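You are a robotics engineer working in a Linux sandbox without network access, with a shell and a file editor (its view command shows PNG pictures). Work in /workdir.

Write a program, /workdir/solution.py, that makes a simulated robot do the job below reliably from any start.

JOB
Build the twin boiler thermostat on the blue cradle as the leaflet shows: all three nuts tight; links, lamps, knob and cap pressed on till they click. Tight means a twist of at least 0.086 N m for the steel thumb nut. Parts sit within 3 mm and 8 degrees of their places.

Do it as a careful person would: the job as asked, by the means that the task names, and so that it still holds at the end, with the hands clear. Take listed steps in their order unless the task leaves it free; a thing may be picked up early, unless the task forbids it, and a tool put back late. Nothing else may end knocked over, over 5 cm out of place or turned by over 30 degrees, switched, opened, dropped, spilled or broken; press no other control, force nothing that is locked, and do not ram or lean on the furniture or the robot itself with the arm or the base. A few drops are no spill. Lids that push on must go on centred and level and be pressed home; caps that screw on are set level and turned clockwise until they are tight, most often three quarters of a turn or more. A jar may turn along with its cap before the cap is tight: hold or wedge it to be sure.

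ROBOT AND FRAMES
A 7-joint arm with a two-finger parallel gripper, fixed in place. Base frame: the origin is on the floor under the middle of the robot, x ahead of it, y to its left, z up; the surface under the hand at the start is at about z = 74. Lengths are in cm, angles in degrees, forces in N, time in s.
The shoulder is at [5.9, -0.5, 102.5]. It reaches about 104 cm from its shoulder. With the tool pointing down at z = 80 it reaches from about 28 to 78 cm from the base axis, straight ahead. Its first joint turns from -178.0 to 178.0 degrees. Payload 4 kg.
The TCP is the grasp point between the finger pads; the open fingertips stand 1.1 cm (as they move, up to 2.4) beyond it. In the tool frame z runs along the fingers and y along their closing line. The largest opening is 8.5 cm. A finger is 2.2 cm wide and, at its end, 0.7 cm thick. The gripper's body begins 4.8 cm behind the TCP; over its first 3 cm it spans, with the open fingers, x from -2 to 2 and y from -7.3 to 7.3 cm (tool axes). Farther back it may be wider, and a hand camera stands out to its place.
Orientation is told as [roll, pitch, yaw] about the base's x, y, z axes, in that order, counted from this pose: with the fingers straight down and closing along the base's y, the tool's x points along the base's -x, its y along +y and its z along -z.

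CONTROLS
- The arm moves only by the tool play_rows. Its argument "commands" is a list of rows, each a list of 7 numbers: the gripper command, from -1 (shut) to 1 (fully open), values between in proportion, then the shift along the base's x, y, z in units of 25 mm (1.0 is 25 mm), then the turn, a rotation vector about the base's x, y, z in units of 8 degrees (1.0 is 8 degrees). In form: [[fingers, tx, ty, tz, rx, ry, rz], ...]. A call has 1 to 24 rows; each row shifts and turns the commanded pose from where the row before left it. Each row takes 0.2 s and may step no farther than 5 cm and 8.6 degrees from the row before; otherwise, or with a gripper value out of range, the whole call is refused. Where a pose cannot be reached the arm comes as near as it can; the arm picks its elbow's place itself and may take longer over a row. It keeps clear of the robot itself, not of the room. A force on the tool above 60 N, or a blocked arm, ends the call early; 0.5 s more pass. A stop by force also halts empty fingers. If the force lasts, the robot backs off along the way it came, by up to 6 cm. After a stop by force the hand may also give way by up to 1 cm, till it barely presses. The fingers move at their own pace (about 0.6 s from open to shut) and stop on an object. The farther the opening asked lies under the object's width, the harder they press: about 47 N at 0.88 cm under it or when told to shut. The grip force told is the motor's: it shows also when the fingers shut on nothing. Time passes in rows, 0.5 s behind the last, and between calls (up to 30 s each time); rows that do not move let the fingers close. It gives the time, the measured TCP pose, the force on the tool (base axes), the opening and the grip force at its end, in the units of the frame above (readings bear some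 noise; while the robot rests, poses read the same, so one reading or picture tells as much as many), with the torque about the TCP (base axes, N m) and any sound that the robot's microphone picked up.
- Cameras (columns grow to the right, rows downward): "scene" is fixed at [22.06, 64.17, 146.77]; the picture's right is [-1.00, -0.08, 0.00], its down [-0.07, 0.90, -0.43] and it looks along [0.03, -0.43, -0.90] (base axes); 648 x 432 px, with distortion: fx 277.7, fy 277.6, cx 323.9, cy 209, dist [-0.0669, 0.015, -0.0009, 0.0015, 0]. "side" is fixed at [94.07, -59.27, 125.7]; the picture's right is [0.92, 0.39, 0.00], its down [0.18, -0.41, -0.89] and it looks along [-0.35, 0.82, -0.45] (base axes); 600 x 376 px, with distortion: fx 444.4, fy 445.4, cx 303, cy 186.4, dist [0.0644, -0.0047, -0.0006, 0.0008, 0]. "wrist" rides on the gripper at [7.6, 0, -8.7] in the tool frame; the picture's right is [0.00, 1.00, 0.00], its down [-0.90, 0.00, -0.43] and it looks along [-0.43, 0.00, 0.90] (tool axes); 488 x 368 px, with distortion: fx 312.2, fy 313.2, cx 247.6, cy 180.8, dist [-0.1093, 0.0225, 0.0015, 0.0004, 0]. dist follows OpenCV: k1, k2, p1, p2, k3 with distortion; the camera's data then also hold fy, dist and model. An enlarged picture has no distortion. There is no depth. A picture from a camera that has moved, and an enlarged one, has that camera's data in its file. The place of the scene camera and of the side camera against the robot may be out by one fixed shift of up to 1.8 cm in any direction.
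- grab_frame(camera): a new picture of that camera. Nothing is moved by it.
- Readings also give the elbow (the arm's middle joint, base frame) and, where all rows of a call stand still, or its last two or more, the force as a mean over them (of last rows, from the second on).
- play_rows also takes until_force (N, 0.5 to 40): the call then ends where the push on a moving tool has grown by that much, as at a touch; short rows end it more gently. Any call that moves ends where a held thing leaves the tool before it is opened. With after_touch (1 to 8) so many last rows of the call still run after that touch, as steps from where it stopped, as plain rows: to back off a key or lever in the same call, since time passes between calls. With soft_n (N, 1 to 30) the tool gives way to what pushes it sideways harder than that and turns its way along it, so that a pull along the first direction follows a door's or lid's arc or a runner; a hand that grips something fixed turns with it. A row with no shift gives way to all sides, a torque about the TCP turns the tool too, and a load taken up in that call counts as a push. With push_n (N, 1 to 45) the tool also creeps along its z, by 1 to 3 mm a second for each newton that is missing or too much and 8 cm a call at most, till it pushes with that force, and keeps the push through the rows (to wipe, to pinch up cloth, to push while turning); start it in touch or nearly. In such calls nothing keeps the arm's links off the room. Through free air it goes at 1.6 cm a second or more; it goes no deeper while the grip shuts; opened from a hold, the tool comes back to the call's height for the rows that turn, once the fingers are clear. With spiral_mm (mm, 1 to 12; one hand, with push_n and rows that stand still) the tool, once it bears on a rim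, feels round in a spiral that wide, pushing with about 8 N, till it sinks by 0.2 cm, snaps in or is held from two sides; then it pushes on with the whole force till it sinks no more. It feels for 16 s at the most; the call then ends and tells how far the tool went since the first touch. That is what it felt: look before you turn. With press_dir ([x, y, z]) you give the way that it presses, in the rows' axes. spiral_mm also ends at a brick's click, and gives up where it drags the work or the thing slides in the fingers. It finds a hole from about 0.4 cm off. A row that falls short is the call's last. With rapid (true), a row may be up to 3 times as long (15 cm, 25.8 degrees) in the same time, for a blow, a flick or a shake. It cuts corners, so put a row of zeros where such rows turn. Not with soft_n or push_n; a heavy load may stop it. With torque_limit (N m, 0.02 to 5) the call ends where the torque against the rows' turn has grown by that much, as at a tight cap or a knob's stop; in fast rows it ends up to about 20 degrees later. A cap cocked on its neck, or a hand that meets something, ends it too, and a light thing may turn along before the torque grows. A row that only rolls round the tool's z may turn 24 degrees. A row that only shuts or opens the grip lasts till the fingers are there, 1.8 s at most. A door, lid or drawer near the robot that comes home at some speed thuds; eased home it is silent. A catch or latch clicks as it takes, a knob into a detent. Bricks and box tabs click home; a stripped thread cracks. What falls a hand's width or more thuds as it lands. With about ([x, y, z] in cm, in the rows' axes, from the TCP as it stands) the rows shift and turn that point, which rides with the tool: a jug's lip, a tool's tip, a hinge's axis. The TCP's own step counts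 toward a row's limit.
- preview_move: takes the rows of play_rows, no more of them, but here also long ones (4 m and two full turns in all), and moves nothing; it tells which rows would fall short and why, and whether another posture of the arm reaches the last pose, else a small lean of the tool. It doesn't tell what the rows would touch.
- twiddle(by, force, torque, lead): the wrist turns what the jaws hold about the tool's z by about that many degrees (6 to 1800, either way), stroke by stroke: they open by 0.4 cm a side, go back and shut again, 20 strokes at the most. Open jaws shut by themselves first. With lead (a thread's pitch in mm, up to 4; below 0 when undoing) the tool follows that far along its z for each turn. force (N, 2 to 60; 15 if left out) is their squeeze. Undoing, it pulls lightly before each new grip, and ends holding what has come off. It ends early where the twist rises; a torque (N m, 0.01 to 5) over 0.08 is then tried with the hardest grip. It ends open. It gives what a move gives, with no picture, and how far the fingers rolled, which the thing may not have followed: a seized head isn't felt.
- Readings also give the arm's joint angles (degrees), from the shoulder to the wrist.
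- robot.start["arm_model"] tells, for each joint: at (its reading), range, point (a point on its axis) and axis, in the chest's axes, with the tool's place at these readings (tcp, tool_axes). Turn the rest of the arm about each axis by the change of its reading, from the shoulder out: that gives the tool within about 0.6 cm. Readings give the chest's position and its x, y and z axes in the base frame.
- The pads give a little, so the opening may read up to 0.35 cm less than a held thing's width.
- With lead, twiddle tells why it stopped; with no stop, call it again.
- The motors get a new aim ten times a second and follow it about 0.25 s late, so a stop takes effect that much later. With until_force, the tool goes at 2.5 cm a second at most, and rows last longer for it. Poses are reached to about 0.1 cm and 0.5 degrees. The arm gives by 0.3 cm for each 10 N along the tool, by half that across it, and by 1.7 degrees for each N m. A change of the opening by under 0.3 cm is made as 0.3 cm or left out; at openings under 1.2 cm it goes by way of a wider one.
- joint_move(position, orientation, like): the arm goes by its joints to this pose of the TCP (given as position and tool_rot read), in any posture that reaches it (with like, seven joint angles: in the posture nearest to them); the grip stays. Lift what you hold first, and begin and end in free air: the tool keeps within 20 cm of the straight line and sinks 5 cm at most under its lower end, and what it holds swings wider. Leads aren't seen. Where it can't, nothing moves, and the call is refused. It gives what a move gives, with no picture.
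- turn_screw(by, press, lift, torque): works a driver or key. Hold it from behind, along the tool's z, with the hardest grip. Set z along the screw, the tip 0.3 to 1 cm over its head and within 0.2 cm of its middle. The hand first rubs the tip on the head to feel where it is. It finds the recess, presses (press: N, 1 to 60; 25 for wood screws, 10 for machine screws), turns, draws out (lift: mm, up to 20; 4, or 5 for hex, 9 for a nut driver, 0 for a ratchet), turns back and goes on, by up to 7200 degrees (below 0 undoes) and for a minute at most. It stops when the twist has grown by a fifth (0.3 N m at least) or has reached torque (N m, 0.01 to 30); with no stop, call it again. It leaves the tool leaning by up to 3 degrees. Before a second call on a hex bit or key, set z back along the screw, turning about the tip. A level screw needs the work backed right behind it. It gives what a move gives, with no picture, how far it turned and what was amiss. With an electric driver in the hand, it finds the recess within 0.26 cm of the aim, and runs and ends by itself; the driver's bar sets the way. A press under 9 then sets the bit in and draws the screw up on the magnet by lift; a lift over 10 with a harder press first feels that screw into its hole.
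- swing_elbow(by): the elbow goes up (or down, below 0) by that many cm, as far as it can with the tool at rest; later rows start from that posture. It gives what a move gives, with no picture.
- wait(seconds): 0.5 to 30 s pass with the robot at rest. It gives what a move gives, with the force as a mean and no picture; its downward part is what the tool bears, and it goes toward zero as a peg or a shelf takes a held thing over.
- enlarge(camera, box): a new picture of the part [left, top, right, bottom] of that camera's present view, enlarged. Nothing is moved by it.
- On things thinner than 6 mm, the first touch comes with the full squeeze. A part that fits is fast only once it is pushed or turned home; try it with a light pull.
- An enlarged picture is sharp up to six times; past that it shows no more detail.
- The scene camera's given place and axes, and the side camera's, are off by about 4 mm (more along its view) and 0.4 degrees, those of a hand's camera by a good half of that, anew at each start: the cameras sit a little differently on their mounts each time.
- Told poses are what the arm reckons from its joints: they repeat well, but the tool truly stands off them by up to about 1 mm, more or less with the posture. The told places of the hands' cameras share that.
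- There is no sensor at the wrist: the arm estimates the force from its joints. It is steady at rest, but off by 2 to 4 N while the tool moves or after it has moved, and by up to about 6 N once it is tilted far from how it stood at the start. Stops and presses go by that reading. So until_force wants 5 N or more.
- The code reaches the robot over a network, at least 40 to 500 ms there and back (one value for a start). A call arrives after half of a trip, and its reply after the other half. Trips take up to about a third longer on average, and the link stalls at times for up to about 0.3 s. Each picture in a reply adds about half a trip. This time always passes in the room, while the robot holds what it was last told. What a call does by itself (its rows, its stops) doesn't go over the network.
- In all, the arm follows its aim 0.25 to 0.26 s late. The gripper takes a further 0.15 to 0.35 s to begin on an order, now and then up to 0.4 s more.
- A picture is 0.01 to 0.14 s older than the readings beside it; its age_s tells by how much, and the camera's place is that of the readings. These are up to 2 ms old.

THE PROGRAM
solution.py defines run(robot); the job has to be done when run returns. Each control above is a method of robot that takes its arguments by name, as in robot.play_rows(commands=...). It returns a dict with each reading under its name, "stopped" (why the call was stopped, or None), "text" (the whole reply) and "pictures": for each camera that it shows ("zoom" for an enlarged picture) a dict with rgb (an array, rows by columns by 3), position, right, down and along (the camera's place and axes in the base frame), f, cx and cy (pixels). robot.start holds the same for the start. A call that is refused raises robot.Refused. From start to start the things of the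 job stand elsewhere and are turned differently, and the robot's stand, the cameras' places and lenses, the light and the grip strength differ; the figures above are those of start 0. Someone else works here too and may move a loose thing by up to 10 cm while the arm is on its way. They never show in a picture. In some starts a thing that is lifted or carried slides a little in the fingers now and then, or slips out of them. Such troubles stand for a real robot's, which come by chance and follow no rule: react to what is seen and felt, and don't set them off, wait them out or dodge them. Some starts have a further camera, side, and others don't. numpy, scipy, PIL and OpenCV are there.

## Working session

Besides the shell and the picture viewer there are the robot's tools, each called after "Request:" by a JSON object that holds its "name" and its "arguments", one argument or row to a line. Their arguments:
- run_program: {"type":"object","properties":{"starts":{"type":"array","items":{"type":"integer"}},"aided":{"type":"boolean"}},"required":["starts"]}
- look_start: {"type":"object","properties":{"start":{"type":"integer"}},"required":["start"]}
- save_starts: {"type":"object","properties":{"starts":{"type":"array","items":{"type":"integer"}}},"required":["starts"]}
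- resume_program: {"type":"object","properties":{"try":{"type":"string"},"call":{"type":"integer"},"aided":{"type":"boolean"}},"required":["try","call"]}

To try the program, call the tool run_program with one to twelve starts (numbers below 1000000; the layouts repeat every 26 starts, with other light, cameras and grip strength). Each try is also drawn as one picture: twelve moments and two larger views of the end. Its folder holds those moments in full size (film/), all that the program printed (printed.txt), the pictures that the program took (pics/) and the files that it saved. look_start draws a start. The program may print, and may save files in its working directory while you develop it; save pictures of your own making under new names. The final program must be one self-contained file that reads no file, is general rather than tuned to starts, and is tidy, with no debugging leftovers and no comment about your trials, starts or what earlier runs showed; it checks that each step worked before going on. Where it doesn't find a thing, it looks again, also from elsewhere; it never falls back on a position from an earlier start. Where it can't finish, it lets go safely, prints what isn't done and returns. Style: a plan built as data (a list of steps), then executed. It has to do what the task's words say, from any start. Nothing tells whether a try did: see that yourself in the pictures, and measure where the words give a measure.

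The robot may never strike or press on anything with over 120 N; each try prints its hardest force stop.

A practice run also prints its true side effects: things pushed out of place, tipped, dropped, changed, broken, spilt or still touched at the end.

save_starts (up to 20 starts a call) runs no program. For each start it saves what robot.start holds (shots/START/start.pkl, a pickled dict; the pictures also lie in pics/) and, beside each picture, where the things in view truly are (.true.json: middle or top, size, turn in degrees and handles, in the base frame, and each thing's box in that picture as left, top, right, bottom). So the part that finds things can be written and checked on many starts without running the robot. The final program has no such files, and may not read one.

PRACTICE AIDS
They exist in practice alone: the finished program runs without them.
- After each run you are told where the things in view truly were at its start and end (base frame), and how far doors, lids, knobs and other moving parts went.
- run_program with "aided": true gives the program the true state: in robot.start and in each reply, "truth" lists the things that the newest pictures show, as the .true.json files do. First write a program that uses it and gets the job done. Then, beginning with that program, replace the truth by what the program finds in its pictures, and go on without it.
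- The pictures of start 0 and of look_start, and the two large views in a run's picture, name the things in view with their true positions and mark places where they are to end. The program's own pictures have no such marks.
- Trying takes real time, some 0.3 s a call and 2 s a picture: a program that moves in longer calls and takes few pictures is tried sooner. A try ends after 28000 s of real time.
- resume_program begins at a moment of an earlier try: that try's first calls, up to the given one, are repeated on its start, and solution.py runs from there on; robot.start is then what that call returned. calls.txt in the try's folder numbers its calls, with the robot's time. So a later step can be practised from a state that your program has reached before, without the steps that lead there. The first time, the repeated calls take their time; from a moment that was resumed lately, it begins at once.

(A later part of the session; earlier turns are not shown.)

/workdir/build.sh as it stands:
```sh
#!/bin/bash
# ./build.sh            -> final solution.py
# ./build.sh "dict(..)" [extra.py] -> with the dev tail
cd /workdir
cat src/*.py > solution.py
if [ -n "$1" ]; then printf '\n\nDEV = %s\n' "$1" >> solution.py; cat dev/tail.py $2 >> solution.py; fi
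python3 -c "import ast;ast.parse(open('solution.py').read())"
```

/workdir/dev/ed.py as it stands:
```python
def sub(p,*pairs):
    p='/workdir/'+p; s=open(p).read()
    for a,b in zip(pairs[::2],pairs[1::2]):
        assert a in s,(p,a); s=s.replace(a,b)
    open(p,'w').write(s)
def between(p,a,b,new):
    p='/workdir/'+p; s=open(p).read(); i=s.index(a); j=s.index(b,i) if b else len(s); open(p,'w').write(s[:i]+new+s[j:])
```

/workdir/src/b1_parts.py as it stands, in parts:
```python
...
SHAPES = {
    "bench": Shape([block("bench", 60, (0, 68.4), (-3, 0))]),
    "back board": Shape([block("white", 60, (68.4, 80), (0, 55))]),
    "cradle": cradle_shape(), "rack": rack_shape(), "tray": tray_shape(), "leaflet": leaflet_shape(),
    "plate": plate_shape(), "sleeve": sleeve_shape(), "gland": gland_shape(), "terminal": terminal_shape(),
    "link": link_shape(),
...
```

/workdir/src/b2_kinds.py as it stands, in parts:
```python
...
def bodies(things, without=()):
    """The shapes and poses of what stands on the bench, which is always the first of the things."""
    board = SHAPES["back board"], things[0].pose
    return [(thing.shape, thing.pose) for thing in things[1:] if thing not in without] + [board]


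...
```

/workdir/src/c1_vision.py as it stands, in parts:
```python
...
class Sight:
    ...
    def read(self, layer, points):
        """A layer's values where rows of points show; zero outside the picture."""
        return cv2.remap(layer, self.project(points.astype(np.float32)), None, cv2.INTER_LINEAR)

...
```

```bash
cd /workdir && python3 - <<'E'
exec(open('/workdir/dev/ed.py').read())
sub('src/b2_kinds.py',
'''    """The shapes and poses of what stands on the bench, which is always the first of the things."""
    board = SHAPES["back board"], things[0].pose
    return [(thing.shape, thing.pose) for thing in things[1:] if thing not in without] + [board]
''',
'''    """The shapes and poses of what stands on the bench (always the first of the things) and of its back board."""
    board = [(SHAPES["back board"], bench.pose) for bench in things[:1]]
    return [(thing.shape, thing.pose) for thing in things[1:] if thing not in without] + board
''')
E
grep -n "bodies(\|inland(" src/*.py; ./build.sh "dict(keep=1,stop=1)"
```

```text
src/b2_kinds.py:65:def bodies(things, without=()):
src/b2_kinds.py:71:def inland(points, things):
src/c2_finding.py:215:            fit = find_either_way(name, moved(T, 2 * rise * Z), views, leeway, bodies(things))
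src/c2_finding.py:216:            if fit.quality > 0.2 and inland(apply(fit.pose, shape.middle), things) > -0.5:
src/e_planning.py:130:             for other in bodies(things, [thing]) if gap((shape, moved(T, 3 * Z)), other, 6) < 6]
src/e_planning.py:156:    name, shape, others = thing.name, thing.shape, bodies(things, [thing])
src/e_planning.py:164:    free = np.min([s.distance(apply(inv(T), grid)) for s, T in others] + [inland(grid, things) - 6], axis=0)
src/e_planning.py:175:                    and inland(apply(T, shape.points[::4]), things).min() > 4):
src/e_planning.py:182:                if room(shape, rack.pose @ shift(z=0.5) @ spot, bodies(things, [thing, rack])) > 0.3:
src/e_planning.py:197:        self.thing, self.obstacles, self.grips = thing, bodies(things, [thing]), grips(thing.name)
src/e_planning.py:333:    floors = [(other, min(gap((shape, T), other), 0.5) - 0.15) for other in bodies(things, [thing])]
src/e_planning.py:338:            if (inland(apply(motion, thing.middle), things) < min(5, inland(thing.middle, things))
src/e_planning.py:351:    name, obstacles, height = thing.name, bodies(things, [thing]), np.ptp(apply(thing.pose, thing.shape.points)[:, 2])
src/g_senses.py:26:        return bodies(self.things, things + (self.hold[:1] if self.hold else ()))
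src/h_handling.py:14:        if way_out(thing, things) is None or hardship(thing.name, thing.pose, bodies(things, [thing])) >= 30:
```

```bash
cd /workdir && cat src/g_senses.py
```

```text
# ---------------------------------------------------------------------------------------------
# Keeping track of the bench
# ---------------------------------------------------------------------------------------------
SURVEY = [(8, 55, -10), (42, 55, -10), (76, 55, -10), (80, 72, 5), (55, 72, 5), (28, 72, 5), (2, 72, 5)]
TILES = [(0, 0, 1, 1), (0, 0.03, 0.575, 0.6), (0.425, 0.03, 1, 0.6)]
Hold = namedtuple("Hold", "thing grip width")


def main_body(group):
    """Of things that are built together, the one that shows best."""
    return next((t for name in ("hood", "plate") for t in group if t.name == name), group[0])


class Lookout:
    """Knows where the things are, moves the hand clear of them, and looks for those that are lost."""

    def __init__(self, robot):
        self.arm = Arm(robot)
        self.eye = Eye(self.arm)
        self.things, self.hold, self.lost, self.mirages, self.drags = [], None, None, [], []
        self.overview = self.eye.viewpoint(BENCH_SIDE, 60, TABLE + 44, 0)

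    def others(self, *things):
        return bodies(self.things, things + (self.hold[:1] if self.hold else ()))

    def loose(self, name=None):
        return [t for t in self.things if t.kind.pinches and not t.built_in and name in (None, t.name)]

    def lose(self, thing, near):
        self.things.remove(thing)
        self.hold, self.lost = None, near

    def check_hold(self):
        if self.hold and self.arm.width < self.hold.width - 0.42:
            thing = self.hold.thing
            self.lose(thing, self.arm.tool[:3, 3])
            raise Trouble(f"the {thing.name} slipped out of the fingers")

    def movers(self, *openings):
        """The shapes that go with the tool, and their poses on it; an empty hand counts at each of the openings."""
        if self.hold:
            return [(hand_shape(round(self.arm.width, 1)), np.eye(4)), (self.hold.thing.shape, inv(self.hold.grip))]
        return [(hand_shape(opening), np.eye(4)) for opening in {round(opening, 1) for opening in openings}]

    def room_at(self, T):
        return clearance(self.movers(self.arm.opening), self.others(), T)

    def travel(self, goal):
        arm = self.arm
        if distance(arm.aim, goal) < 0.3 and norm(turn_between(arm.aim, goal)) < 1:
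            return
        if self.room_at(goal) < 0:
            raise Trouble("there is no room for the hand")
        movers = self.movers(arm.opening, arm.width)
        stopped = arm.follow(route(arm.aim, goal, movers, self.others(), laden=bool(self.hold)))
        self.check_hold()
        if stopped or distance(arm.tool, goal) > 1 or norm(turn_between(arm.tool, goal)) > 3:
            arm.follow([raised(arm.aim, TABLE + 28)])
            arm.unwind(self.overview)
            self.check_hold()
            raise Trouble(f"the arm did not arrive ({stopped or 'out of reach'})")

    def straighten(self):
        """Unwinds the arm if it needs it, where it is or else over the middle of the bench."""
        for T in (raised(self.arm.aim, TABLE + 28), self.overview):
            if self.arm.wound_up:
                self.travel(T)
                self.arm.unwind(self.arm.tool)
                self.check_hold()

    def look_down(self, point, height, slant=0):
        """Takes the camera that far above a point, to see it at that slant, as nearly as reach and room allow."""
        (x, y, _), screens, views = point - SHOULDER, self.others(*self.loose()), []
        for far, lean in itertools.product(height + np.array([0, 4, 8, 14, 22]), range(-30, 40, 5)):
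            radius = np.hypot(x, y) - 2 - far * np.tan(np.radians(lean))
            tool = self.eye.viewpoint(heading([x, y]), radius, point[2] + far, lean)
            hidden = any(shape.hides(T, point[None] + Z / 2, (tool @ self.eye.mount)[:3, 3])[0] for shape, T in screens)
            views.append((((abs(lean) - slant) / 15) ** 2 + min(2 * strain(tool), 9) + far / 5 + 3 * hidden, tool))
        views = (raised(tool, 0) for _, tool in sorted(views, key=lambda view: view[0]))
        self.travel(next((T for T in views if room(hand_shape(OPEN), T, self.others(), 2) > 1.5), self.overview))
        self.arm.grip(OPEN)

    def survey(self, aside=0):
        """Looks over the whole bench, from viewpoints that far aside of the usual ones, and takes stock."""
        shots = []
        for bearing, radius, lean in SURVEY:
            self.travel(self.eye.viewpoint(bearing + aside, radius, TABLE + 44, lean))
            self.arm.grip(OPEN)
            shots += [self.eye.shoot(box) for box in TILES]
        first = not self.things
        if first:
            self.eye.calibrate(shots[::len(TILES)])
        sights = [self.eye.develop(shot) for shot in shots]
        self.things = self.things or [find_bench(sights[::len(TILES)])]
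        self.take_stock(sights, first)

    def look_round(self):
        """Takes stock near where something was lost."""
        self.look_down(np.r_[self.lost[:2], TABLE], 38)
        self.lost = None
        self.take_stock([self.eye.develop(self.eye.shoot(box)) for box in TILES])

    def take_stock(self, sights, first=False):
        """Drops the things that aren't where they were, and adds the missing ones that show."""
        for thing in self.loose():
            views = best_views(thing.shape, thing.pose, sights)
            fit = fit_pose(thing.shape, thing.pose, views, Leeway([0.15] * 3 + [0.5] * 3), self.others(thing))
            if fit.shown > 0.6 and fit.quality < FOUND + 0.1:
                self.things.remove(thing)
        for sight in sights:
            strike_off(sight, self.things)
        for fallen, (name, kind) in itertools.product([False] * first + [True], KINDS.items()):
            for _ in range(kind.count - sum(t.name == name for t in self.things)):
                fits, mirages = find(name, sights, self.things, fallen), [m for m in self.mirages if m.name == name]
                matches = [Thing(name, fit.pose) for fit in fits if fit.quality > FOUND]
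                matches = [t for t in matches if not any(norm(m.middle - t.middle) < 2 for m in mirages)]
                if not matches:
                    break
                thing = matches[0]
                self.place_model(thing, thing.pose, next((t.pose for t in self.things if t.name == "tray"), thing.pose))
                thing.examined, thing.tumbled = not fallen and thing.pose[2, 2] > 0.9, fallen
                self.things.append(thing)
                for sight in sights:
                    strike_off(sight, [thing])

    def place_model(self, thing, T, model):
        """Takes over a measured pose, laid level if it nearly is, and turned like the model."""
        level = levelled(thing.name, T, [t for t in self.things if t is not thing])
        thing.pose = like(thing.name, T if level is None else level, model)
        return level is not None

    def relocate(self, thing):
        """Measures a loose thing anew from where the hand is, and tells if it is there."""
        sight, others = self.eye.look_at(thing.shape, thing.pose, margin=1.5), self.others(thing)
        lean = 1.0 if levelled(thing.name, thing.pose, self.things) is not None else 4.0
        fit = find_either_way(thing.name, thing.pose, [sight], Leeway([0.35, 0.35, 0.2, lean, lean, 5]), others)
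        if fit.support < (0.4 if fit.quality > 0.45 else 0.7):
            return False
        if self.place_model(thing, fit.pose, thing.pose):
            flat = fit_pose(thing.shape, thing.pose, [sight], Leeway([0.3, 0.3, 0.03, 0.02, 0.02, 3]), others)
            thing.pose = like(thing.name, flat.pose, thing.pose)
        return True

    def examine(self, thing):
        """Looks at a loose thing from above and at a slant, to tell which way it lies."""
        self.look_down(thing.middle, 24 + 0.5 * thing.shape.radius)
        sights, rest = [self.eye.look_at(thing.shape, thing.pose, margin=3)], [t for t in self.things if t is not thing]
        strike_off(sights[0], rest)
        matches = find(thing.name, sights, rest, True, thing.middle)
        if not matches or matches[0].quality < FOUND:
            self.mirages.append(thing)
            self.lose(thing, thing.middle)
            raise Trouble(f"the {thing.name} is not where it was")
        matches = [fit for fit in matches if fit.quality > 0.8 * matches[0].quality]
        guesses = np.array([like(thing.name, fit.pose, thing.pose) for fit in matches])
        guesses = guesses[spaced(guesses[:, :3].reshape(len(guesses), -1), 0.4, 6)]
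        self.look_down(apply(guesses[0], thing.shape.middle), 20 + 0.5 * thing.shape.radius, slant=25)
        sights.append(self.eye.look_at(thing.shape, guesses[0], margin=2))
        strike_off(sights[1], rest)
        leeway = Leeway([0.3, 0.3, 0.6, 6, 6, 6 if thing.kind.fold or guesses[0][2, 2] < 0.9 else 0.01])
        fits = [find_either_way(thing.name, T, sights, leeway, self.others(thing)) for T in [*guesses, thing.pose]]

        def credit(fit):
            """Counts for the edges that a pose explains and for what the fingers have felt, but against sinking in."""
            edges = sum(outline(thing.shape, fit.pose, sight, count=2000).weight.sum() for sight in sights)
            habit = 1 + (0.04 if thing.refusals else 0.01) * fit.pose[:3, 2] @ thing.pose[:3, 2]
            sunk = 1 + 0.3 * max(TABLE - 0.3 - lowest(thing.shape, fit.pose), 0)
            return fit.quality * standing_out(Thing(thing.name, fit.pose), sights) * edges ** 0.2 * habit / sunk

        self.place_model(thing, max(fits, key=credit).pose, thing.pose)
        thing.examined = thing.tumbled = True

    def confirm(self, thing):
        """Tells if a thing that was seen from afar is still believed in after a close look."""
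        try:
            self.examine(thing)
        except Trouble as trouble:
            print(trouble)
        return thing in self.things

    def measure_hold(self):
        """Measures how the thing lies in the fingers: as it was taken, slid along them, or swung round."""
        thing, grip, width = self.hold
        tool, others = self.arm.tool, self.others()
        T, axes = tool @ inv(grip), tool[:3, :3]
        sideways = 0.03 + 0.4 * max(abs(tool[2, 0]), abs((thing.pose @ grip)[2, 0]))
        sight, slide = self.eye.look_at(thing.shape, T, margin=1.5), Leeway([sideways, 0.05, 0.5, 1, 8, 2], axes)
        fit = fit_pose(thing.shape, T, [sight], Leeway([0.05, 0.05, 0.07, 0.5, 1, 1], axes), others)
        for swings in ([0], range(-60, 61, 20)):
            for swung in (spun(T, a * axes[:, 1], apply(tool, (fingertip(width) - 0.5) * Z)) for a in swings):
                slid = find_pose(thing.shape, swung, [sight], slide, others)
                fit = slid if slid.support > fit.support + 0.08 else fit
            if fit.support > 0.5:
                break
        self.hold = Hold(thing, inv(fit.pose) @ tool, width)

    def measure_holder(self, holder, lookouts, least, riders=()):
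        """Measures what a thing is to go on, from postures like that at the seat; tells if it showed that well."""
        group = [t for t in self.things if t.built_in] if holder.built_in else [holder]
        main = main_body(group)
        stages = [(main, [*group, *riders], [0.2, 0.2, 0.02, 0.05, 0.05, 0.5]),
                  (holder, [holder], [0.05, 0.05, 0.02, 0.2, 0.2, 1])]
        stages, views = stages[:1 + (holder is not main)], []
        for tool in lookouts:
            self.travel(tool)
            views.append([self.eye.look_at(body.shape, body.pose, self.hold) for body, _, _ in stages])
        for (body, moving, leeway), sights in zip(stages, zip(*views)):
            measure = find_pose if body is main else fit_pose
            fit = measure(body.shape, body.pose, sights, Leeway(leeway), self.others(body))
            if fit.support < least or fit.shown < 0.07:
                return body is not main
            change = fit.pose @ inv(body.pose)
            for thing in moving:
                thing.pose = change @ thing.pose
        return True

    def inspect(self, thing, rise=0.0, proud=0.3):
        """Checks that a thing, which may stand up to the rise above its place, is there and no higher than proud."""
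        leeway = Leeway([0.08, 0.08, 0.04 + rise / 2, 1, 1, 2])
        for look in range(3):
            if look == 2:
                self.look_down(thing.middle, 18 + thing.shape.radius, slant=25)
            if look:
                self.measure_holder(main_body([t for t in self.things if t.built_in]), [self.arm.aim], 0.54, [thing])
            sight = self.eye.look_at(thing.shape, thing.pose)
            fit = find_either_way(thing.name, moved(thing.pose, rise / 2 * Z), [sight], leeway, self.others(thing))
            off = apply(fit.pose, thing.shape.middle) - thing.middle
            square = angle(fit.pose[:3, 2], Z) < 6 and fit.pose[:3, 0] @ thing.pose[:3, 0] > 0
            if fit.support > 0.45 and norm(off[:2]) < 0.28 and off[2] < proud and square:
                return
        thing.examined = self.relocate(thing)
        if not thing.examined:
            self.lose(thing, thing.middle)
        raise Trouble(f"the {thing.name} does not sit in its place")
```

Request:
{"name": "run_program", "arguments": {
  "starts": [7]
}}

```text
start 7: the program ran to its end; ended at 137 s after 66 calls; force stops 0; side effects: none; picture: runs/049_start7/film.png
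truly, at the start (base frame, cm): back plate middle [20.1, 56.7, 77.7], turned 30.0 degrees; brass immersion sleeve middle [52.2, 57.6, 77.0], turned 104.0 degrees; brass immersion sleeve middle [39.0, 37.1, 77.0], turned 62.0 degrees; control thermostat middle [22.3, 51.2, 76.1], turned 43.0 degrees; safety limiter middle [55.7, 37.2, 76.5], turned 53.0 degrees; clamp bar middle [57.6, 52.5, 74.4], turned 146.0 degrees; terminal block middle [61.9, 22.6, 75.7], turned -47.0 degrees; cable gland middle [69.1, 14.8, 75.4], turned -47.0 degrees; terminal block middle [65.3, 19.0, 75.7], turned -47.0 degrees; cable gland middle [72.9, 10.7, 75.4], turned -47.0 degrees; housing hood middle [75.0, 31.7, 76.8], turned -18.0 degrees; link plug middle [57.1, 18.2, 75.1], turned -47.0 degrees; link plug middle [60.5, 14.5, 75.1], turned -47.0 degrees; steel thumb nut middle [54.7, 13.9, 74.9], turned -47.0 degrees; steel thumb nut middle [58.4, 9.9, 74.9], turned -47.0 degrees; steel thumb nut middle [62.1, 5.8, 74.9], turned -47.0 degrees
truly, at the end (base frame, cm): back plate middle [52.3, 38.2, 83.9], turned -45.0 degrees; brass immersion sleeve middle [52.2, 57.6, 77.0], turned 104.0 degrees; brass immersion sleeve middle [39.0, 37.1, 77.0], turned 62.0 degrees; control thermostat middle [22.3, 51.2, 76.1], turned 43.0 degrees; safety limiter middle [34.1, 50.0, 75.7], turned -60.0 degrees; clamp bar middle [57.6, 52.5, 74.4], turned 146.0 degrees; terminal block middle [61.9, 22.6, 75.7], turned -47.0 degrees; cable gland middle [69.1, 14.8, 75.4], turned -47.0 degrees; terminal block middle [65.3, 19.0, 75.7], turned -47.0 degrees; cable gland middle [72.9, 10.7, 75.4], turned -47.0 degrees; housing hood middle [75.0, 31.7, 76.8], turned -18.0 degrees; link plug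 middle [57.1, 18.2, 75.1], turned -47.0 degrees; link plug middle [60.5, 14.5, 75.1], turned -47.0 degrees; steel thumb nut middle [54.7, 13.9, 74.9], turned -47.0 degrees; steel thumb nut middle [58.4, 9.9, 74.9], turned -47.0 degrees; steel thumb nut middle [62.1, 5.8, 74.9], turned -47.0 degrees
real 148 s, calls 66
```

```bash
cd /workdir && ./build.sh "dict(keep=1,drop=list(range(1,20)),chance=0.35,seed=11,limit=6000)"
```

```text
(no output)
```

Request:
{"name": "run_program", "arguments": {
  "starts": [7,10,17,20]
}}

```text
start 7: the program ran to its end; ended at 1587 s after 868 calls; force stops 0; side effects: tw hood on the floor; picture: runs/050_start7/film.png
truly, at the start (base frame, cm): back plate middle [20.1, 56.7, 77.7], turned 30.0 degrees; brass immersion sleeve middle [52.2, 57.6, 77.0], turned 104.0 degrees; brass immersion sleeve middle [39.0, 37.1, 77.0], turned 62.0 degrees; control thermostat middle [22.3, 51.2, 76.1], turned 43.0 degrees; safety limiter middle [55.7, 37.2, 76.5], turned 53.0 degrees; clamp bar middle [57.6, 52.5, 74.4], turned 146.0 degrees; terminal block middle [61.9, 22.6, 75.7], turned -47.0 degrees; cable gland middle [69.1, 14.8, 75.4], turned -47.0 degrees; terminal block middle [65.3, 19.0, 75.7], turned -47.0 degrees; cable gland middle [72.9, 10.7, 75.4], turned -47.0 degrees; housing hood middle [75.0, 31.7, 76.8], turned -18.0 degrees; link plug middle [57.1, 18.2, 75.1], turned -47.0 degrees; link plug middle [60.5, 14.5, 75.1], turned -47.0 degrees; steel thumb nut middle [54.7, 13.9, 74.9], turned -47.0 degrees; steel thumb nut middle [58.4, 9.9, 74.9], turned -47.0 degrees; steel thumb nut middle [62.1, 5.8, 74.9], turned -47.0 degrees
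truly, at the end (base frame, cm): back plate middle [52.3, 38.2, 83.9], turned -45.0 degrees; brass immersion sleeve middle [54.3, 36.2, 79.0], turned -46.0 degrees; brass immersion sleeve middle [50.2, 40.3, 79.0], turned 135.0 degrees; control thermostat middle [50.2, 40.3, 82.6], turned -45.0 degrees; safety limiter middle [54.3, 36.2, 82.5], turned 135.0 degrees; clamp bar middle [52.3, 38.3, 85.1], turned -44.0 degrees; terminal block middle [47.0, 43.5, 82.5], turned -45.0 degrees; cable gland middle [45.3, 45.2, 82.2], turned 135.0 degrees; terminal block middle [57.6, 32.9, 82.5], turned -45.0 degrees; cable gland middle [59.3, 31.2, 82.2], turned -45.0 degrees; housing hood middle [35.9, 2.4, 2.9], turned -102.0 degrees; link plug middle [47.0, 43.5, 83.8], turned -45.0 degrees; link plug middle [57.6, 32.9, 83.8], turned -45.0 degrees; steel thumb nut middle [52.3, 38.2, 86.0], turned 21.0 degrees; steel thumb nut middle [58.4, 9.9, 74.9], turned -47.0 degrees; steel thumb nut middle [62.1, 5.8, 74.9], turned -47.0 degrees
back plate: the plate slipped out of the fingers
DROP right sleeve
right sleeve: the sleeve slipped out of the fingers
right sleeve: the sleeve slipped out of the fingers
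right sleeve: the sleeve slipped out of the fingers
right sleeve: the sleeve slipped out of the fingers
DROP right link
right link: the link slipped out of the fingers
DROP control thermostat
control thermostat: the control slipped out of the fingers
DROP hood
hood: the hood slipped out of the fingers
hood: the hood is not to be seen
hood: the hood is not to be seen
hood: the hood is not to be seen
the hood is not where it was
hood: the hood is not to be seen
hood: the hood is not to be seen
hood: the hood is not to be seen
hood: the hood is not to be seen
hood: the hood is not to be seen
hood: the hood is not to be seen
hood: the hood is not to be seen
hood: the hood is not to be seen
Not done: hood, left nut, right nut, green lamp, red lamp, knob, reset cap
real 1634 s, calls 868

start 10: the program ran to its end; ended at 1743 s after 811 calls; force stops 0; side effects: none; picture: runs/050_start10/film.png
truly, at the start (base frame, cm): back plate middle [29.7, 31.2, 77.7], turned -161.0 degrees; brass immersion sleeve middle [38.5, 19.1, 77.0], turned 121.0 degrees; brass immersion sleeve middle [49.7, 23.9, 77.8], turned -8.0 degrees; control thermostat middle [56.3, 53.6, 75.7], turned 51.0 degrees; safety limiter middle [23.9, 64.0, 76.1], turned 20.0 degrees; clamp bar middle [57.0, 33.2, 74.4], turned 80.0 degrees; terminal block middle [61.0, 8.5, 75.7], turned -41.0 degrees; cable gland middle [69.1, 1.5, 75.4], turned -41.0 degrees; terminal block middle [64.8, 5.3, 75.7], turned -41.0 degrees; cable gland middle [73.2, -2.1, 75.4], turned -41.0 degrees; housing hood middle [84.7, 5.3, 76.8], turned -58.0 degrees; link plug middle [56.7, 3.6, 75.1], turned -41.0 degrees; link plug middle [60.5, 0.4, 75.1], turned -41.0 degrees; steel thumb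 nut middle [54.8, -0.9, 74.9], turned -41.0 degrees; steel thumb nut middle [58.9, -4.5, 74.9], turned -41.0 degrees; steel thumb nut middle [63.0, -8.1, 74.9], turned -41.0 degrees
truly, at the end (base frame, cm): back plate middle [52.3, 24.1, 83.9], turned 135.0 degrees; brass immersion sleeve middle [50.2, 26.2, 79.0], turned -165.0 degrees; brass immersion sleeve middle [54.4, 22.1, 79.0], turned -165.0 degrees; control thermostat middle [50.3, 26.2, 82.6], turned -45.0 degrees; safety limiter middle [54.4, 22.1, 82.5], turned -45.0 degrees; clamp bar middle [52.3, 24.2, 85.1], turned 135.0 degrees; terminal block middle [47.0, 29.4, 82.5], turned 135.0 degrees; cable gland middle [45.3, 31.1, 82.2], turned 135.0 degrees; terminal block middle [57.6, 18.8, 82.5], turned -45.0 degrees; cable gland middle [59.3, 17.1, 82.2], turned -46.0 degrees; housing hood middle [52.3, 24.2, 84.0], turned -45.0 degrees; link plug middle [47.0, 29.4, 83.8], turned -46.0 degrees; link plug middle [57.6, 18.8, 83.8], turned -46.0 degrees; steel thumb nut middle [52.3, 24.1, 86.0], turned -83.0 degrees; steel thumb nut middle [48.3, 28.1, 87.3], turned -47.0 degrees; steel thumb nut middle [56.3, 20.1, 87.3], turned -51.0 degrees
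back plate: the plate slipped out of the fingers
back plate: the arm did not arrive (out of reach)
DROP right sleeve
right sleeve: the sleeve slipped out of the fingers
right sleeve: the sleeve slipped out of the fingers
DROP right gland
right gland: the gland slipped out of the fingers
DROP right terminal block
right terminal block: the terminal slipped out of the fingers
DROP control thermostat
control thermostat: the control slipped out of the fingers
DROP clamp bar
clamp bar: the bar slipped out of the fingers
DROP hood
hood: the hood slipped out of the fingers
real 2034 s, calls 811

start 17: the program ran to its end; ended at 1978 s after 1024 calls; force stops 0; side effects: none; picture: runs/050_start17/film.png
truly, at the start (base frame, cm): back plate middle [35.3, 35.8, 77.7], turned 144.0 degrees; brass immersion sleeve middle [19.4, 38.6, 77.0], turned 142.0 degrees; brass immersion sleeve middle [7.1, 62.9, 77.0], turned -165.0 degrees; control thermostat middle [45.4, 36.0, 76.9], turned 103.0 degrees; safety limiter middle [33.6, 51.3, 75.7], turned 63.0 degrees; clamp bar middle [36.0, 70.7, 74.4], turned -16.0 degrees; terminal block middle [59.2, 22.4, 75.7], turned -54.0 degrees; cable gland middle [65.5, 13.7, 75.4], turned -54.0 degrees; terminal block middle [62.1, 18.3, 75.7], turned -54.0 degrees; cable gland middle [68.7, 9.2, 75.4], turned -54.0 degrees; housing hood middle [81.3, 28.3, 76.8], turned -90.0 degrees; link plug middle [53.9, 18.6, 75.1], turned -54.0 degrees; link plug middle [56.9, 14.5, 75.1], turned -54.0 degrees; steel thumb nut middle [51.0, 14.6, 74.9], turned -54.0 degrees; steel thumb nut middle [54.2, 10.2, 74.9], turned -54.0 degrees; steel thumb nut middle [57.4, 5.7, 74.9], turned -54.0 degrees
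truly, at the end (base frame, cm): back plate middle [45.2, 38.2, 83.9], turned 135.0 degrees; brass immersion sleeve middle [43.2, 40.4, 79.0], turned 75.0 degrees; brass immersion sleeve middle [47.3, 36.3, 79.0], turned -105.0 degrees; control thermostat middle [43.2, 40.4, 82.6], turned -45.0 degrees; safety limiter middle [47.4, 36.3, 82.5], turned -45.0 degrees; clamp bar middle [45.2, 38.3, 85.1], turned -44.0 degrees; terminal block middle [39.9, 43.5, 82.5], turned 135.0 degrees; cable gland middle [38.2, 45.2, 82.2], turned 135.0 degrees; terminal block middle [50.5, 33.0, 82.5], turned 135.0 degrees; cable gland middle [52.2, 31.3, 82.2], turned -45.0 degrees; housing hood middle [45.2, 38.3, 84.0], turned -45.0 degrees; link plug middle [39.9, 43.5, 83.8], turned -45.0 degrees; link plug middle [50.5, 33.0, 83.8], turned -45.0 degrees; steel thumb nut middle [45.2, 38.2, 86.0], turned 24.0 degrees; steel thumb nut middle [41.2, 42.3, 87.3], turned 52.0 degrees; steel thumb nut middle [49.3, 34.2, 87.3], turned -57.0 degrees
back plate: the control slipped out of the fingers
DROP left sleeve
left sleeve: the sleeve slipped out of the fingers
DROP left gland
left gland: the gland slipped out of the fingers
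right link: the link is not where it was
control thermostat: the control slipped out of the fingers
DROP control thermostat
control thermostat: the control slipped out of the fingers
clamp bar: the bar slipped out of the fingers
hood: the hood slipped out of the fingers
DROP green lamp
green lamp: the green lamp slipped out of the fingers
DROP red lamp
red lamp: the red lamp slipped out of the fingers
DROP knob
knob: the knob slipped out of the fingers
DROP reset cap
reset cap: the cap slipped out of the fingers
real 2250 s, calls 1024

start 20: the program ran to its end; ended at 2512 s after 1612 calls; force stops 0; side effects: tw control on the floor; picture: runs/050_start20/film.png
truly, at the start (base frame, cm): back plate middle [27.5, 52.5, 77.7], turned -22.0 degrees; brass immersion sleeve middle [37.9, 39.3, 77.0], turned 4.0 degrees; brass immersion sleeve middle [40.0, 44.8, 77.0], turned -150.0 degrees; control thermostat middle [51.0, 42.1, 76.5], turned 33.0 degrees; safety limiter middle [36.8, 28.8, 76.1], turned -41.0 degrees; clamp bar middle [41.2, 33.3, 74.4], turned 136.0 degrees; terminal block middle [60.6, 20.9, 75.7], turned -39.0 degrees; cable gland middle [68.9, 14.1, 75.4], turned -39.0 degrees; terminal block middle [64.5, 17.7, 75.7], turned -39.0 degrees; cable gland middle [73.2, 10.6, 75.4], turned -39.0 degrees; housing hood middle [86.1, 24.8, 76.8], turned 11.0 degrees; link plug middle [56.5, 15.9, 75.1], turned -39.0 degrees; link plug middle [60.4, 12.7, 75.1], turned -39.0 degrees; steel thumb nut middle [54.7, 11.3, 74.9], turned -39.0 degrees; steel thumb nut middle [58.9, 7.8, 74.9], turned -39.0 degrees; steel thumb nut middle [63.2, 4.3, 74.9], turned -39.0 degrees
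truly, at the end (base frame, cm): back plate middle [52.3, 38.2, 83.9], turned -45.0 degrees; brass immersion sleeve middle [54.4, 36.1, 79.0], turned 75.0 degrees; brass immersion sleeve middle [50.3, 40.4, 79.0], turned -168.0 degrees; control thermostat middle [130.6, -45.5, 1.7], turned 12.0 degrees; safety limiter middle [54.4, 36.1, 82.5], turned 135.0 degrees; clamp bar middle [52.2, 38.2, 85.0], turned 135.0 degrees; terminal block middle [47.0, 43.6, 82.5], turned 135.0 degrees; cable gland middle [45.3, 45.2, 82.2], turned 135.0 degrees; terminal block middle [57.6, 32.9, 82.5], turned 135.0 degrees; cable gland middle [59.3, 31.3, 82.2], turned -45.0 degrees; housing hood middle [52.3, 38.2, 84.0], turned -45.0 degrees; link plug middle [47.0, 43.6, 83.8], turned -45.0 degrees; link plug middle [57.6, 32.9, 83.8], turned -45.0 degrees; steel thumb nut middle [52.3, 38.2, 85.9], turned -40.0 degrees; steel thumb nut middle [48.3, 42.3, 87.3], turned -45.0 degrees; steel thumb nut middle [56.3, 34.2, 87.3], turned -115.0 degrees
DROP right terminal block
right terminal block: the terminal slipped out of the fingers
DROP control thermostat
control thermostat: the control slipped out of the fingers
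control thermostat: the control is not to be seen
control thermostat: the control is not to be seen
control thermostat: the control is not to be seen
control thermostat: the control is not to be seen
control thermostat: the control is not to be seen
control thermostat: the control is not to be seen
control thermostat: the control is not to be seen
control thermostat: the control is not to be seen
control thermostat: the control is not to be seen
control thermostat: the control is not to be seen
control thermostat: the control is not to be seen
SKIP control thermostat
safety limiter: there is no room for the hand
DROP safety limiter
safety limiter: the limiter slipped out of the fingers
DROP clamp bar
clamp bar: the bar slipped out of the fingers
DROP middle nut
middle nut: the nut slipped out of the fingers
DROP left nut
left nut: the nut slipped out of the fingers
DROP green lamp
green lamp: the green lamp slipped out of the fingers
DROP red lamp
red lamp: the red lamp slipped out of the fingers
knob: the knob does not click home
knob: the knob does not click home
knob: the knob does not click home
knob: the knob does not click home
knob: the knob does not click home
knob: the knob does not click home
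knob: the knob does not click home
knob: the knob does not click home
knob: the knob does not sit in its place
knob: the knob does not click home
knob: the knob does not click home
knob: the knob does not click home
SKIP knob
DROP reset cap
reset cap: the cap slipped out of the fingers
real 3165 s, calls 1612
```

```bash
cd /workdir && cat dev/tail.py && ls runs/050_start7 | head -20 && cat lg.sh sl.sh
```

```text
# ===== DEV ONLY =====
import pickle, time, sys, traceback
np.set_printoptions(precision=2, suppress=True, linewidth=200)
LOG = open('log.txt', 'w', buffering=1); T0 = time.time(); STATE = dict(calls=0, pic=0, depth=0)
def log(*a): print(' ' * STATE['depth'] + ' '.join(str(x) for x in a), file=LOG)
def rel(A, B): D = inv(A) @ B; return np.r_[D[:3, 3], turn_between(np.eye(4), D)]
class Spy:
    def __init__(s, r): s.r, s.start, s.Refused = r, r.start, r.Refused
    def __getattr__(s, k):
        def f(**a):
            if time.time() - T0 > DEV.get('limit', 1e9): print('LIMIT'); raise Stop()
            r = getattr(s.r, k)(**a); STATE['calls'] += 1
            if k != 'enlarge':
                o = {x: y for x, y in a.items() if x != 'commands'}
                extra = [l for l in r['text'].split('\n') if l.split(':')[0] not in ('t', 'position', 'tool_rot', 'wrist_force', 'moment', 'width', 'grip_force', 'joint angles', 'elbow', 'chest position', 'chest axes', 'mean force') and not l.startswith('joints allow')]
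                log('#%d' % STATE['calls'], k[:4], len(a.get('commands', ())), o or '', 't%.0f' % r['t'], r['position'], 'e', (STATE['b'].arm.aim[:3, 3] - r['position']), 'F', r['wrist_force'], 'w', r['width'], r['grip_force'], 'j3 %.0f' % r['joint angles'][2], ' '.join(extra).replace('the force on the tool changed by as much as was asked', 'TOUCH').replace("; the commanded pose now lies on the row's line, as far along as the tool got", '')[:500])
            return r
        return f
def _wrap(cls, name):
    f = getattr(cls, name)
    def g(self, *a, **k):
        if name not in ('lower', 'inspect', 'gone_astray'): log('>', name, *[getattr(x, 'label', None) or x.name for x in a if hasattr(x, 'name') or hasattr(x, 'label')], '(%.0fs)' % (time.time() - T0)); STATE['depth'] += 1
        try: r = f(self, *a, **k)
        except Trouble as e: log('!', name, e); raise
        finally: STATE['depth'] -= 1
        if isinstance(r, (float, bool, np.floating, np.bool_)): log('=', name, round(float(r), 2))
        return r
    setattr(cls, name, g)
for _c in (Lookout, Handler, Builder):
    for _n in list(vars(_c)):
        if _n in ('survey', 'look_round', 'examine', 'make_room', 'drag', 'take', 'bring', 'lower', 'put', 'press', 'screw', 'do', 'inspect', 'withdraw', 'carry', 'gone_astray'): _wrap(_c, _n)
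_fit, _find = fit_pose, find
def fit_pose(shape, T, sights, leeway, others=(), start=None):
    r = _fit(shape, T, sights, leeway, others, start)
    name = next((k for k, v in SHAPES.items() if v is shape), None)
    for s in sights if not STATE.get('quiet') and name and len(sights) <= 2 and STATE['b'].built and not STATE.get('stock') else ():
        STATE['pic'] += 1
        im = (255 * (s.rgb[..., ::-1] / 255.) ** (1 / 1.4)).astype(np.uint8).copy()
        for u, v in outline(shape, r.pose, s, others).pixels.round().astype(int): im[v, u:u + 2] = (255, 255, 0)
        cv2.putText(im, '%d %s q%.2f s%.2f' % (STATE['pic'], name, r.quality, r.support), (3, 14), 0, .5, (0, 255, 255))
        cv2.imwrite('f%03d.jpg' % STATE['pic'], im)
        if DEV.get('keep'): pickle.dump(dict(name=name, T=T, pose=r.pose, rgb=s.rgb, f=s.f, cx=s.centre[0], cy=s.centre[1], camera=s.camera, tool=s.cover[0][1], width=STATE['b'].arm.width, cast=STATE['b'].eye.cast, leeway=tuple(leeway), others=[(next(k for k, v in SHAPES.items() if v is a), b) for a, b in others]), open('f%03d.pkl' % STATE['pic'], 'wb'))
        m = apply(T, shape.middle)
        log('f%03d' % STATE['pic'], name, 'q%.2f s%.2f v%.2f' % (r.quality, r.support, r.shown), np.r_[(apply(r.pose, shape.middle) - m) @ leeway.axes, turn_between(T, r.pose) @ leeway.axes])
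    return r
def find(name, sights, things, *a, **k):
    STATE['quiet'] = True
    try: M = _find(name, sights, things, *a, **k)
    finally: STATE['quiet'] = False
    log('find', name, a[:1], [round(f.quality, 2) for f in M[:3]], *((apply(M[0].pose, SHAPES[name].middle), M[0].pose[2, :3]) if M else ()))
    return M
def save(b, tag):
    pickle.dump(dict(calls=STATE['calls'], things=[dict(vars(t), kind=None, shape=None) for t in b.things], built={k: b.things.index(t) for k, t in b.built.items()}, aim=b.arm.aim, opening=b.arm.opening,
                     eye={k: v for k, v in vars(b.eye).items() if k != 'arm'}, reply={k: v for k, v in b.arm.reply.items() if k != 'pictures'}), open('state_%s.pkl' % tag, 'wb'))
    log('STATE', tag, 'call', STATE['calls'])
_stock = Lookout.take_stock
def take_stock(self, sights, first=False):
    STATE['stock'] = True; before = list(self.things)
    if DEV.get('keep') and not first: pickle.dump(dict(sights=[dict(rgb=s.rgb, f=s.f, cx=s.centre[0], cy=s.centre[1], camera=s.camera, tool=s.cover[0][1], width=8.5, cast=self.eye.cast) for s in sights], things=[(t.name, t.pose, t.built_in) for t in self.things]), open('stock%03d.pkl' % STATE['calls'], 'wb'))
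    _stock(self, sights, first); STATE['stock'] = False
    log('stock: dropped', [t.name for t in before if t not in self.things], 'missing', [k for k, v in KINDS.items() if sum(t.name == k for t in self.things) < v.count])
Lookout.take_stock = take_stock
_do, _init, _run = Builder.do, Builder.__init__, run
class Stop(BaseException): pass
def do(self, step, *a):
    k = STATE['k'] = PLAN.index(step)
    if k < DEV.get('first', 0) or k not in DEV.get('only', range(99)): return
    if STATE.get('saved') != k and not self.hold and self.built: save(self, k); STATE['saved'] = k
    if k >= DEV.get('stop', 99): raise Stop()
    return _do(self, step, *a)
_bring, _follow = Handler.bring, Arm.follow
def bring(self, seat):
    k = STATE['k']; dice = STATE.setdefault('dice', np.random.default_rng(int(abs(self.eye.lens['rgb'].sum())) + DEV.get('seed', 0)))
    if k in DEV.get('drop', ()) and STATE.setdefault('dropped', []).count(k) < DEV.get('times', 1):
        STATE['dropped'].append(k); STATE['slip'] = dice.random() < DEV.get('chance', 1)
    return _bring(self, seat)
def follow(self, poses, stride=3.5, **o):
    if STATE.get('slip') and len(poses) > 2 and STATE['b'].hold:
        STATE['slip'] = False; i = min(int(STATE['dice'].integers(-len(poses) // 4, len(poses))), len(poses) - 1); i = max(i, 0)
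        _follow(self, poses[:i + 1]); w = self.opening; log('DROP', i, len(poses), self.tool[:3, 3]); print('DROP', PLAN[STATE['k']].label)
        self.grip(w + 2.4); self.grip(w); poses = poses[i:]
    return _follow(self, poses, stride, **o)
Handler.bring, Arm.follow = bring, follow
_complete = Builder.complete
def complete(self, step):
    if _complete(self, step): return True
    if 'drop' not in DEV or any(s.holder == step.label for s in PLAN): return False
    print('SKIP', step.label); log('SKIP', step.label)
    if not self.loose(step.part): KINDS[step.part] = KINDS[step.part]._replace(count=KINDS[step.part].count - 1)
    return True
Builder.complete = complete
def init(self, robot):
    STATE['b'] = self
    if 'state' in DEV:
        S = pickle.load(open(DEV['state'], 'rb')); robot.start = dict(S['reply'], pictures={'wrist': S['eye']['lens']}); STATE['calls'] = S['calls']
    if 'wrist' not in robot.start.get('pictures', {}): robot.start = dict(robot.start, pictures=robot.r.grab_frame(camera='wrist')['pictures'])
    _init(self, robot)
    if 'state' in DEV:
        vars(self.eye).update(S['eye']); self.arm.aim, self.arm.opening = S['aim'], S['opening']
        for d in S['things']:
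            t = Thing(d['name'], d['pose']); vars(t).update({k: v for k, v in d.items() if v is not None}); self.things.append(t)
        self.built = {k: self.things[i] for k, i in S['built'].items()}
Builder.do, Builder.__init__ = do, init
def run(robot):
    try: _run(Spy(robot))
    except Stop: pass
    except Exception: log(traceback.format_exc()); print(traceback.format_exc()[-400:])
    if 'extra' in globals(): extra(STATE['b'])
    print('real %.0f s, calls %d' % (time.time() - T0, STATE['calls']))
calls.txt
f001.jpg
f001.pkl
f002.jpg
f002.pkl
f003.jpg
f003.pkl
f004.jpg
f004.pkl
f005.jpg
f005.pkl
f006.jpg
f006.pkl
f007.jpg
f007.pkl
f008.jpg
f008.pkl
f009.jpg
f009.pkl
f010.jpg
#!/bin/bash
# lg.sh RUN [from [to]] : the log without tracebacks
grep -v '^  File\|^ *[~^][~^]*$' $(ls -d /workdir/runs/$1* | head -1)/log.txt | sed -n "${2:-1},${3:-\$}p" | cut -c1-${W:-230}
#!/bin/bash
# sl.sh RUN FROMSTATE TOSTATE [all] : short log between two steps
F='^ *#[0-9]* play [0-9]*  t\|^ *> \(carry\|take\|bring\)\|^ *! \(carry\|take\|bring\)'; [ -n "$4" ] && F='^ *> \(carry\|bring\)\|^ *! \(carry\|take\|bring\)'
W=400 /workdir/lg.sh $1 | awk "/^ *STATE $2 /,/^ *STATE $3 /" | grep -v "$F" | sed "s/^ *//; s/ e \[[^]]*\]//; s/stopped in row//; s/{'until_force': \([0-9]*\)}/uf\1/; s/{'push_n'[^}]*}/SPIRAL/; s/{'by'[^}]*}//; s/the tool went since the first touch//; s/{'position'[^}]*}//; s/; the commanded pose.*//; s/  */ /g" | cut -c1-${W:-170}
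```

```bash
cd /workdir && cat src/h_handling.py
```

```text
# ---------------------------------------------------------------------------------------------
# Taking things and putting them down
# ---------------------------------------------------------------------------------------------
DROP = 0.25          # how far above its place a thing may be let go


class Handler(Lookout):
    """Brings loose things to a seat or out of the way."""

    def choose_grip(self, thing, seat, things):
        """The grip and its width with which to take a thing from among these things, if there is one."""
        if way_out(thing, things) is None or hardship(thing.name, thing.pose, bodies(things, [thing])) >= 30:
            return None, None
        choice, rise = (np.inf,), depth_in(thing, things) + 1.5
        if seat:
            choice = Prospects(thing, things, seat, []).best_grip(rise, thing.shunned)
        if choice[0] > REGRIP + 3:
            choice = Prospects(thing, things, seat, stations(thing, things)).best_grip(rise, thing.shunned)
        return choice[1:]

    def make_room(self, thing, seat):
        """Does something about a thing that cannot be taken as it lies."""
        if thing.shunned:
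            thing.shunned = []
            return
        spaces = {t: gap((thing.shape, thing.pose), (t.shape, t.pose), 6) for t in self.loose() if t is not thing}
        neighbours = [t for t in sorted(spaces, key=spaces.get) if spaces[t] < 6]
        for gone in [[t] for t in neighbours] + [neighbours] * (len(neighbours) > 1):
            if self.choose_grip(thing, seat, [t for t in self.things if t not in gone])[0] is not None:
                if self.put_aside(gone):
                    return
        close = [t for t in neighbours if spaces[t] < 2]
        if not (self.drag(thing) or self.put_aside(close) or any(self.drag(t) for t in close)):
            thing.examined = False
            raise Trouble(f"the {thing.name} cannot be taken where it lies")

    def put_aside(self, things):
        """Puts aside the first of these things that can be taken, and tells if there was one."""
        thing = next((t for t in things if self.choose_grip(t, None, self.things)[0] is not None), None)
        if thing:
            self.carry(thing, None)
        return thing is not None

    def drag(self, thing):
        """Slides a thing to where it is easier to take, from behind or under the fingertips; tells if it saw a way."""
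        arm, plan = self.arm, best_drag(thing, self.things, self.drags)
        if plan is None:
            return False
        tool, opening, way, pressing = plan
        planned, arm.opening, thing.examined = thing.pose, max(opening, 3.0 * pressing), False
        self.drags.append(plan)
        self.travel(raised(tool, tool[2, 3] + 5) if pressing else tool @ shift(z=-5))
        if pressing and not (self.relocate(thing) and distance(thing.pose, planned) < 1):
            return True
        arm.grip(opening)
        thing.dragged_from.append(thing.pose)
        if pressing:
            self.travel(moved(tool, thing.pose[:3, 3] - planned[:3, 3] + 1.2 * Z))
            motion = arm.drag(way[1:])
        else:
            motion = arm.shove(tool, way[-1])
        thing.pose = moved(motion @ thing.pose, (thing.pose - motion @ thing.pose)[2, 3] * Z)
        return True

    def line_up(self, thing, seat):
        """Brings the open fingers over a thing, and gives the grip and its width."""
        for attempt in range(7):
            if not thing.examined:
                self.examine(thing)
            grip, width = self.choose_grip(thing, seat, self.things)
            if grip is None:
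                self.make_room(thing, seat)
                continue
            planned, self.arm.opening = thing.pose @ grip, width + SPARE
            thing.shunned.append(planned)
            self.travel(planned @ shift(z=-5))
            thing.shunned.pop()
            if not self.relocate(thing):
                thing.examined, thing.shunned = False, thing.shunned + [planned] * attempt
            elif (distance(thing.pose @ grip, planned) < 1.0 and norm(turn_between(thing.pose @ grip, planned)) < 30
                  and np.isfinite(crowding(thing.pose @ grip, width, self.others(thing), 1.5))):
                return grip, width
        raise Trouble(f"no way is found to take the {thing.name}")

    def take(self, thing, seat):
        """Takes hold of a thing in a way that suits the seat, and lifts it."""
        arm, (grip, width) = self.arm, self.line_up(thing, seat)
        tool = thing.pose @ grip
        arm.follow([tool @ shift(z=-2.5)])
        met = arm.follow([tool], stride=0.5, until_force=9)
        if not met:
            arm.grip(width - 0.9)
        if met or abs(arm.width - width + 0.05) > 0.3:
            empty = arm.width < width - 0.7
            arm.grip(width + SPARE)
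            self.back_off()
            if empty and thing.shunned:
                self.mirages.append(thing)
                self.lose(thing, thing.middle)
            thing.examined, thing.shunned = False, thing.shunned + [tool]
            raise Trouble(f"the fingers did not close on the {thing.name} as they should")
        self.hold = Hold(thing, grip @ shift(*(inv(tool) @ arm.tool)[:3, 3] * [1, 0, 1]), width)
        thing.shunned = []
        self.lift(way_out(thing, self.things, tool, width))

    def lift(self, shifts):
        """Lifts the thing just taken by these shifts; past an overhang it feels its way, and gives up if it snags."""
        arm, thing, tool = self.arm, self.hold.thing, self.arm.aim
        way = [moved(tool, by) for by in shifts or [0.5 * Z]]
        arm.follow(way, stride=1.0)
        tight = shifts is None or len(shifts) > 1 and norm(shifts[-1][:2]) > 0
        snagged = tight and arm.follow([moved(arm.aim, 5 * Z)], 0.5, until_force=9)
        self.check_hold()
        if snagged:
            arm.follow([way[-1], moved(way[-1], (tool[2, 3] - way[-1][2, 3] + 0.3) * Z)], 0.5, until_force=9)
            self.let_go(moved(thing.pose, (way[-1] - tool)[:3, 3] * [1, 1, 0]))
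            self.back_off()
            thing.examined = False
            raise Trouble(f"the {thing.name} catches on something above it")

    def choose_place(self, seat):
        """The place to which the held thing goes next, and its pose there: at worst, back where it was."""
        thing, grip, width = self.hold
        if seat:
            cost, place, T = Prospects(thing, self.things, seat, []).best_place(grip, width, drop=DROP)
            if cost < REGRIP + 3:
                return place, T
        for goal in [seat] * bool(seat) + [None]:
            prospects = Prospects(thing, self.things, goal, stations(thing, self.things))
            _, place, T = prospects.best_place(grip, width, drop=DROP)
            if place:
                return place, T
        return Place(thing.pose, depth_in(thing, self.things)), thing.pose

    def bring(self, seat):
        """Carries the held thing over the seat, or over a place on the way to it, and lines it up."""
        thing = self.hold.thing
        history = thing.put_down
        for _ in range(3):
            thing.put_down = history
            place, T = self.choose_place(seat)
            hover, twin = moved(T, (place.stroke + 1.5) * Z) @ self.hold.grip, inv(place.pose) @ T
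            thing.put_down = history + [T] * (place is not seat)
            if place.holder:
                aside = [raised(moved(hover @ shift(0, 12 * s, -2), Z), hover[2, 3]) for s in BOTH]
                if thing.shape.radius > 8 or not self.measure_holder(place.holder, [hover], 0.54):
                    self.measure_holder(place.holder, [T for T in aside if self.room_at(T) > 1], 0.4)
            self.travel(hover)
            self.measure_hold()
            T = place.pose @ twin
            release = moved(T, (place.drop + DROP) * Z) @ self.hold.grip
            if np.isfinite(crowding(release, self.hold.width, self.others(), place.stroke)):
                break
        for height, stride in ((1.2, 1.0), (0.35, 0.5)):
            self.arm.follow([moved(T, (place.stroke + height) * Z) @ self.hold.grip], stride)
            self.check_hold()
        return place, T

    def height_over(self, T):
        return (self.arm.tool @ inv(self.hold.grip))[2, 3] - T[2, 3]

    def lower(self, T, stroke):
        """Lowers the held thing till it touches, and tells how far above the pose T it has stopped."""
        arm = self.arm
        for height, stride in [(stroke - 0.7, 0.15), (0.3, 0.5)] * bool(stroke > 2) + [(-0.6, 0.15)]:
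            if self.height_over(T) > height + 0.1:
                if arm.follow([moved(arm.aim, (height - self.height_over(T)) * Z)], stride, until_force=7):
                    break
        self.check_hold()
        return self.height_over(T)

    def insert(self, T, stroke, proud):
        """Lowers the held thing to about that far above the pose T, feeling its way in if it catches.

        A thing that is well in but stops a little higher may only have slid in the fingers.
        """
        left = self.lower(T, stroke)
        if left < proud or self.arm.clicked:
            return
        for _ in range(3):
            guided = self.arm.feel_in(0.2)
            self.arm.ease_off(self.arm.clicked or self.height_over(T) < proud)
            before, left = left, self.lower(T, stroke)
            if self.arm.clicked:
                return
            if left < proud + 0.15 * guided or left > before - 0.1:
                break
        if left > np.clip(0.75 * stroke, proud, proud + 0.45) or stroke and self.gone_astray(moved(T, left * Z)):
            self.draw_back(T, stroke)

    def gone_astray(self, T):
        """Tells if the held thing shows beside the pose T, and if so takes it to lie that way in the fingers."""
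        thing, grip, width = self.hold
        sight, tool = self.eye.look_at(thing.shape, T), self.arm.tool
        fit = find_pose(thing.shape, T, [sight], Leeway([0.4, 0.4, 0.04, 4, 4, 3]), self.others())
        off = (apply(fit.pose, thing.shape.middle) - apply(T, thing.shape.middle)) * [1, 1, 0]
        astray = norm(off) > 0.3 and fit.quality > CLEAR
        if astray:
            self.hold = Hold(thing, inv(moved(tool @ inv(grip), 0.15 * unit(off))) @ tool, width)
        return astray

    def draw_back(self, T, stroke, upside_down=False):
        """Lifts the held thing off a place into which it does not go.

        One that has tumbled, looks nearly alike both ways and is refused twice is taken to be upside down.
        """
        (thing, grip, width), left = self.hold, self.height_over(T)
        self.arm.follow([moved(self.arm.aim, (stroke + 1.5 - left) * Z)], stride=1.0)
        thing.refusals += 1
        if upside_down or thing.tumbled and thing.kind.turned_over == "nearly" and thing.refusals % 2 == 0:
            thing.pose, self.hold = thing.pose @ overturn(thing.name), Hold(thing, overturn(thing.name) @ grip, width)
            raise Trouble(f"the {thing.name} seems to be upside down")
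        raise Trouble(f"the {thing.name} does not go into its place")

    def let_go(self, T):
        """Opens the fingers, wide where there is room, so that they do not brush the thing as they leave."""
        (thing, _, width), others = self.hold, self.others()
        way = [self.arm.tool @ shift(z=-back) for back in (0, 1.5, 4)]
        roomy = [spare for spare in (1.6, 1.1) if all(room(hand_shape(width + spare), P, others) > 0.3 for P in way)]
        self.arm.grip(width + max(roomy, default=0.7))
        thing.pose, self.hold = T, None

    def back_off(self):
        self.arm.follow([self.arm.tool @ shift(z=-5)], stride=1.5)

    def carry(self, thing, seat):
        """Takes a thing over its seat, by way of other places if it has to be taken anew; with no seat, aside."""
        for _ in range(4):
            if not self.hold:
                self.take(thing, seat)
            place, T = self.bring(seat)
            if place is seat:
                return T
            self.insert(T, place.stroke, 0.6 if place.holder else 2.0)
            self.let_go(T)
            self.back_off()
            if seat is None:
                return T
        raise Trouble(f"the {thing.name} could not be turned the right way")
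```

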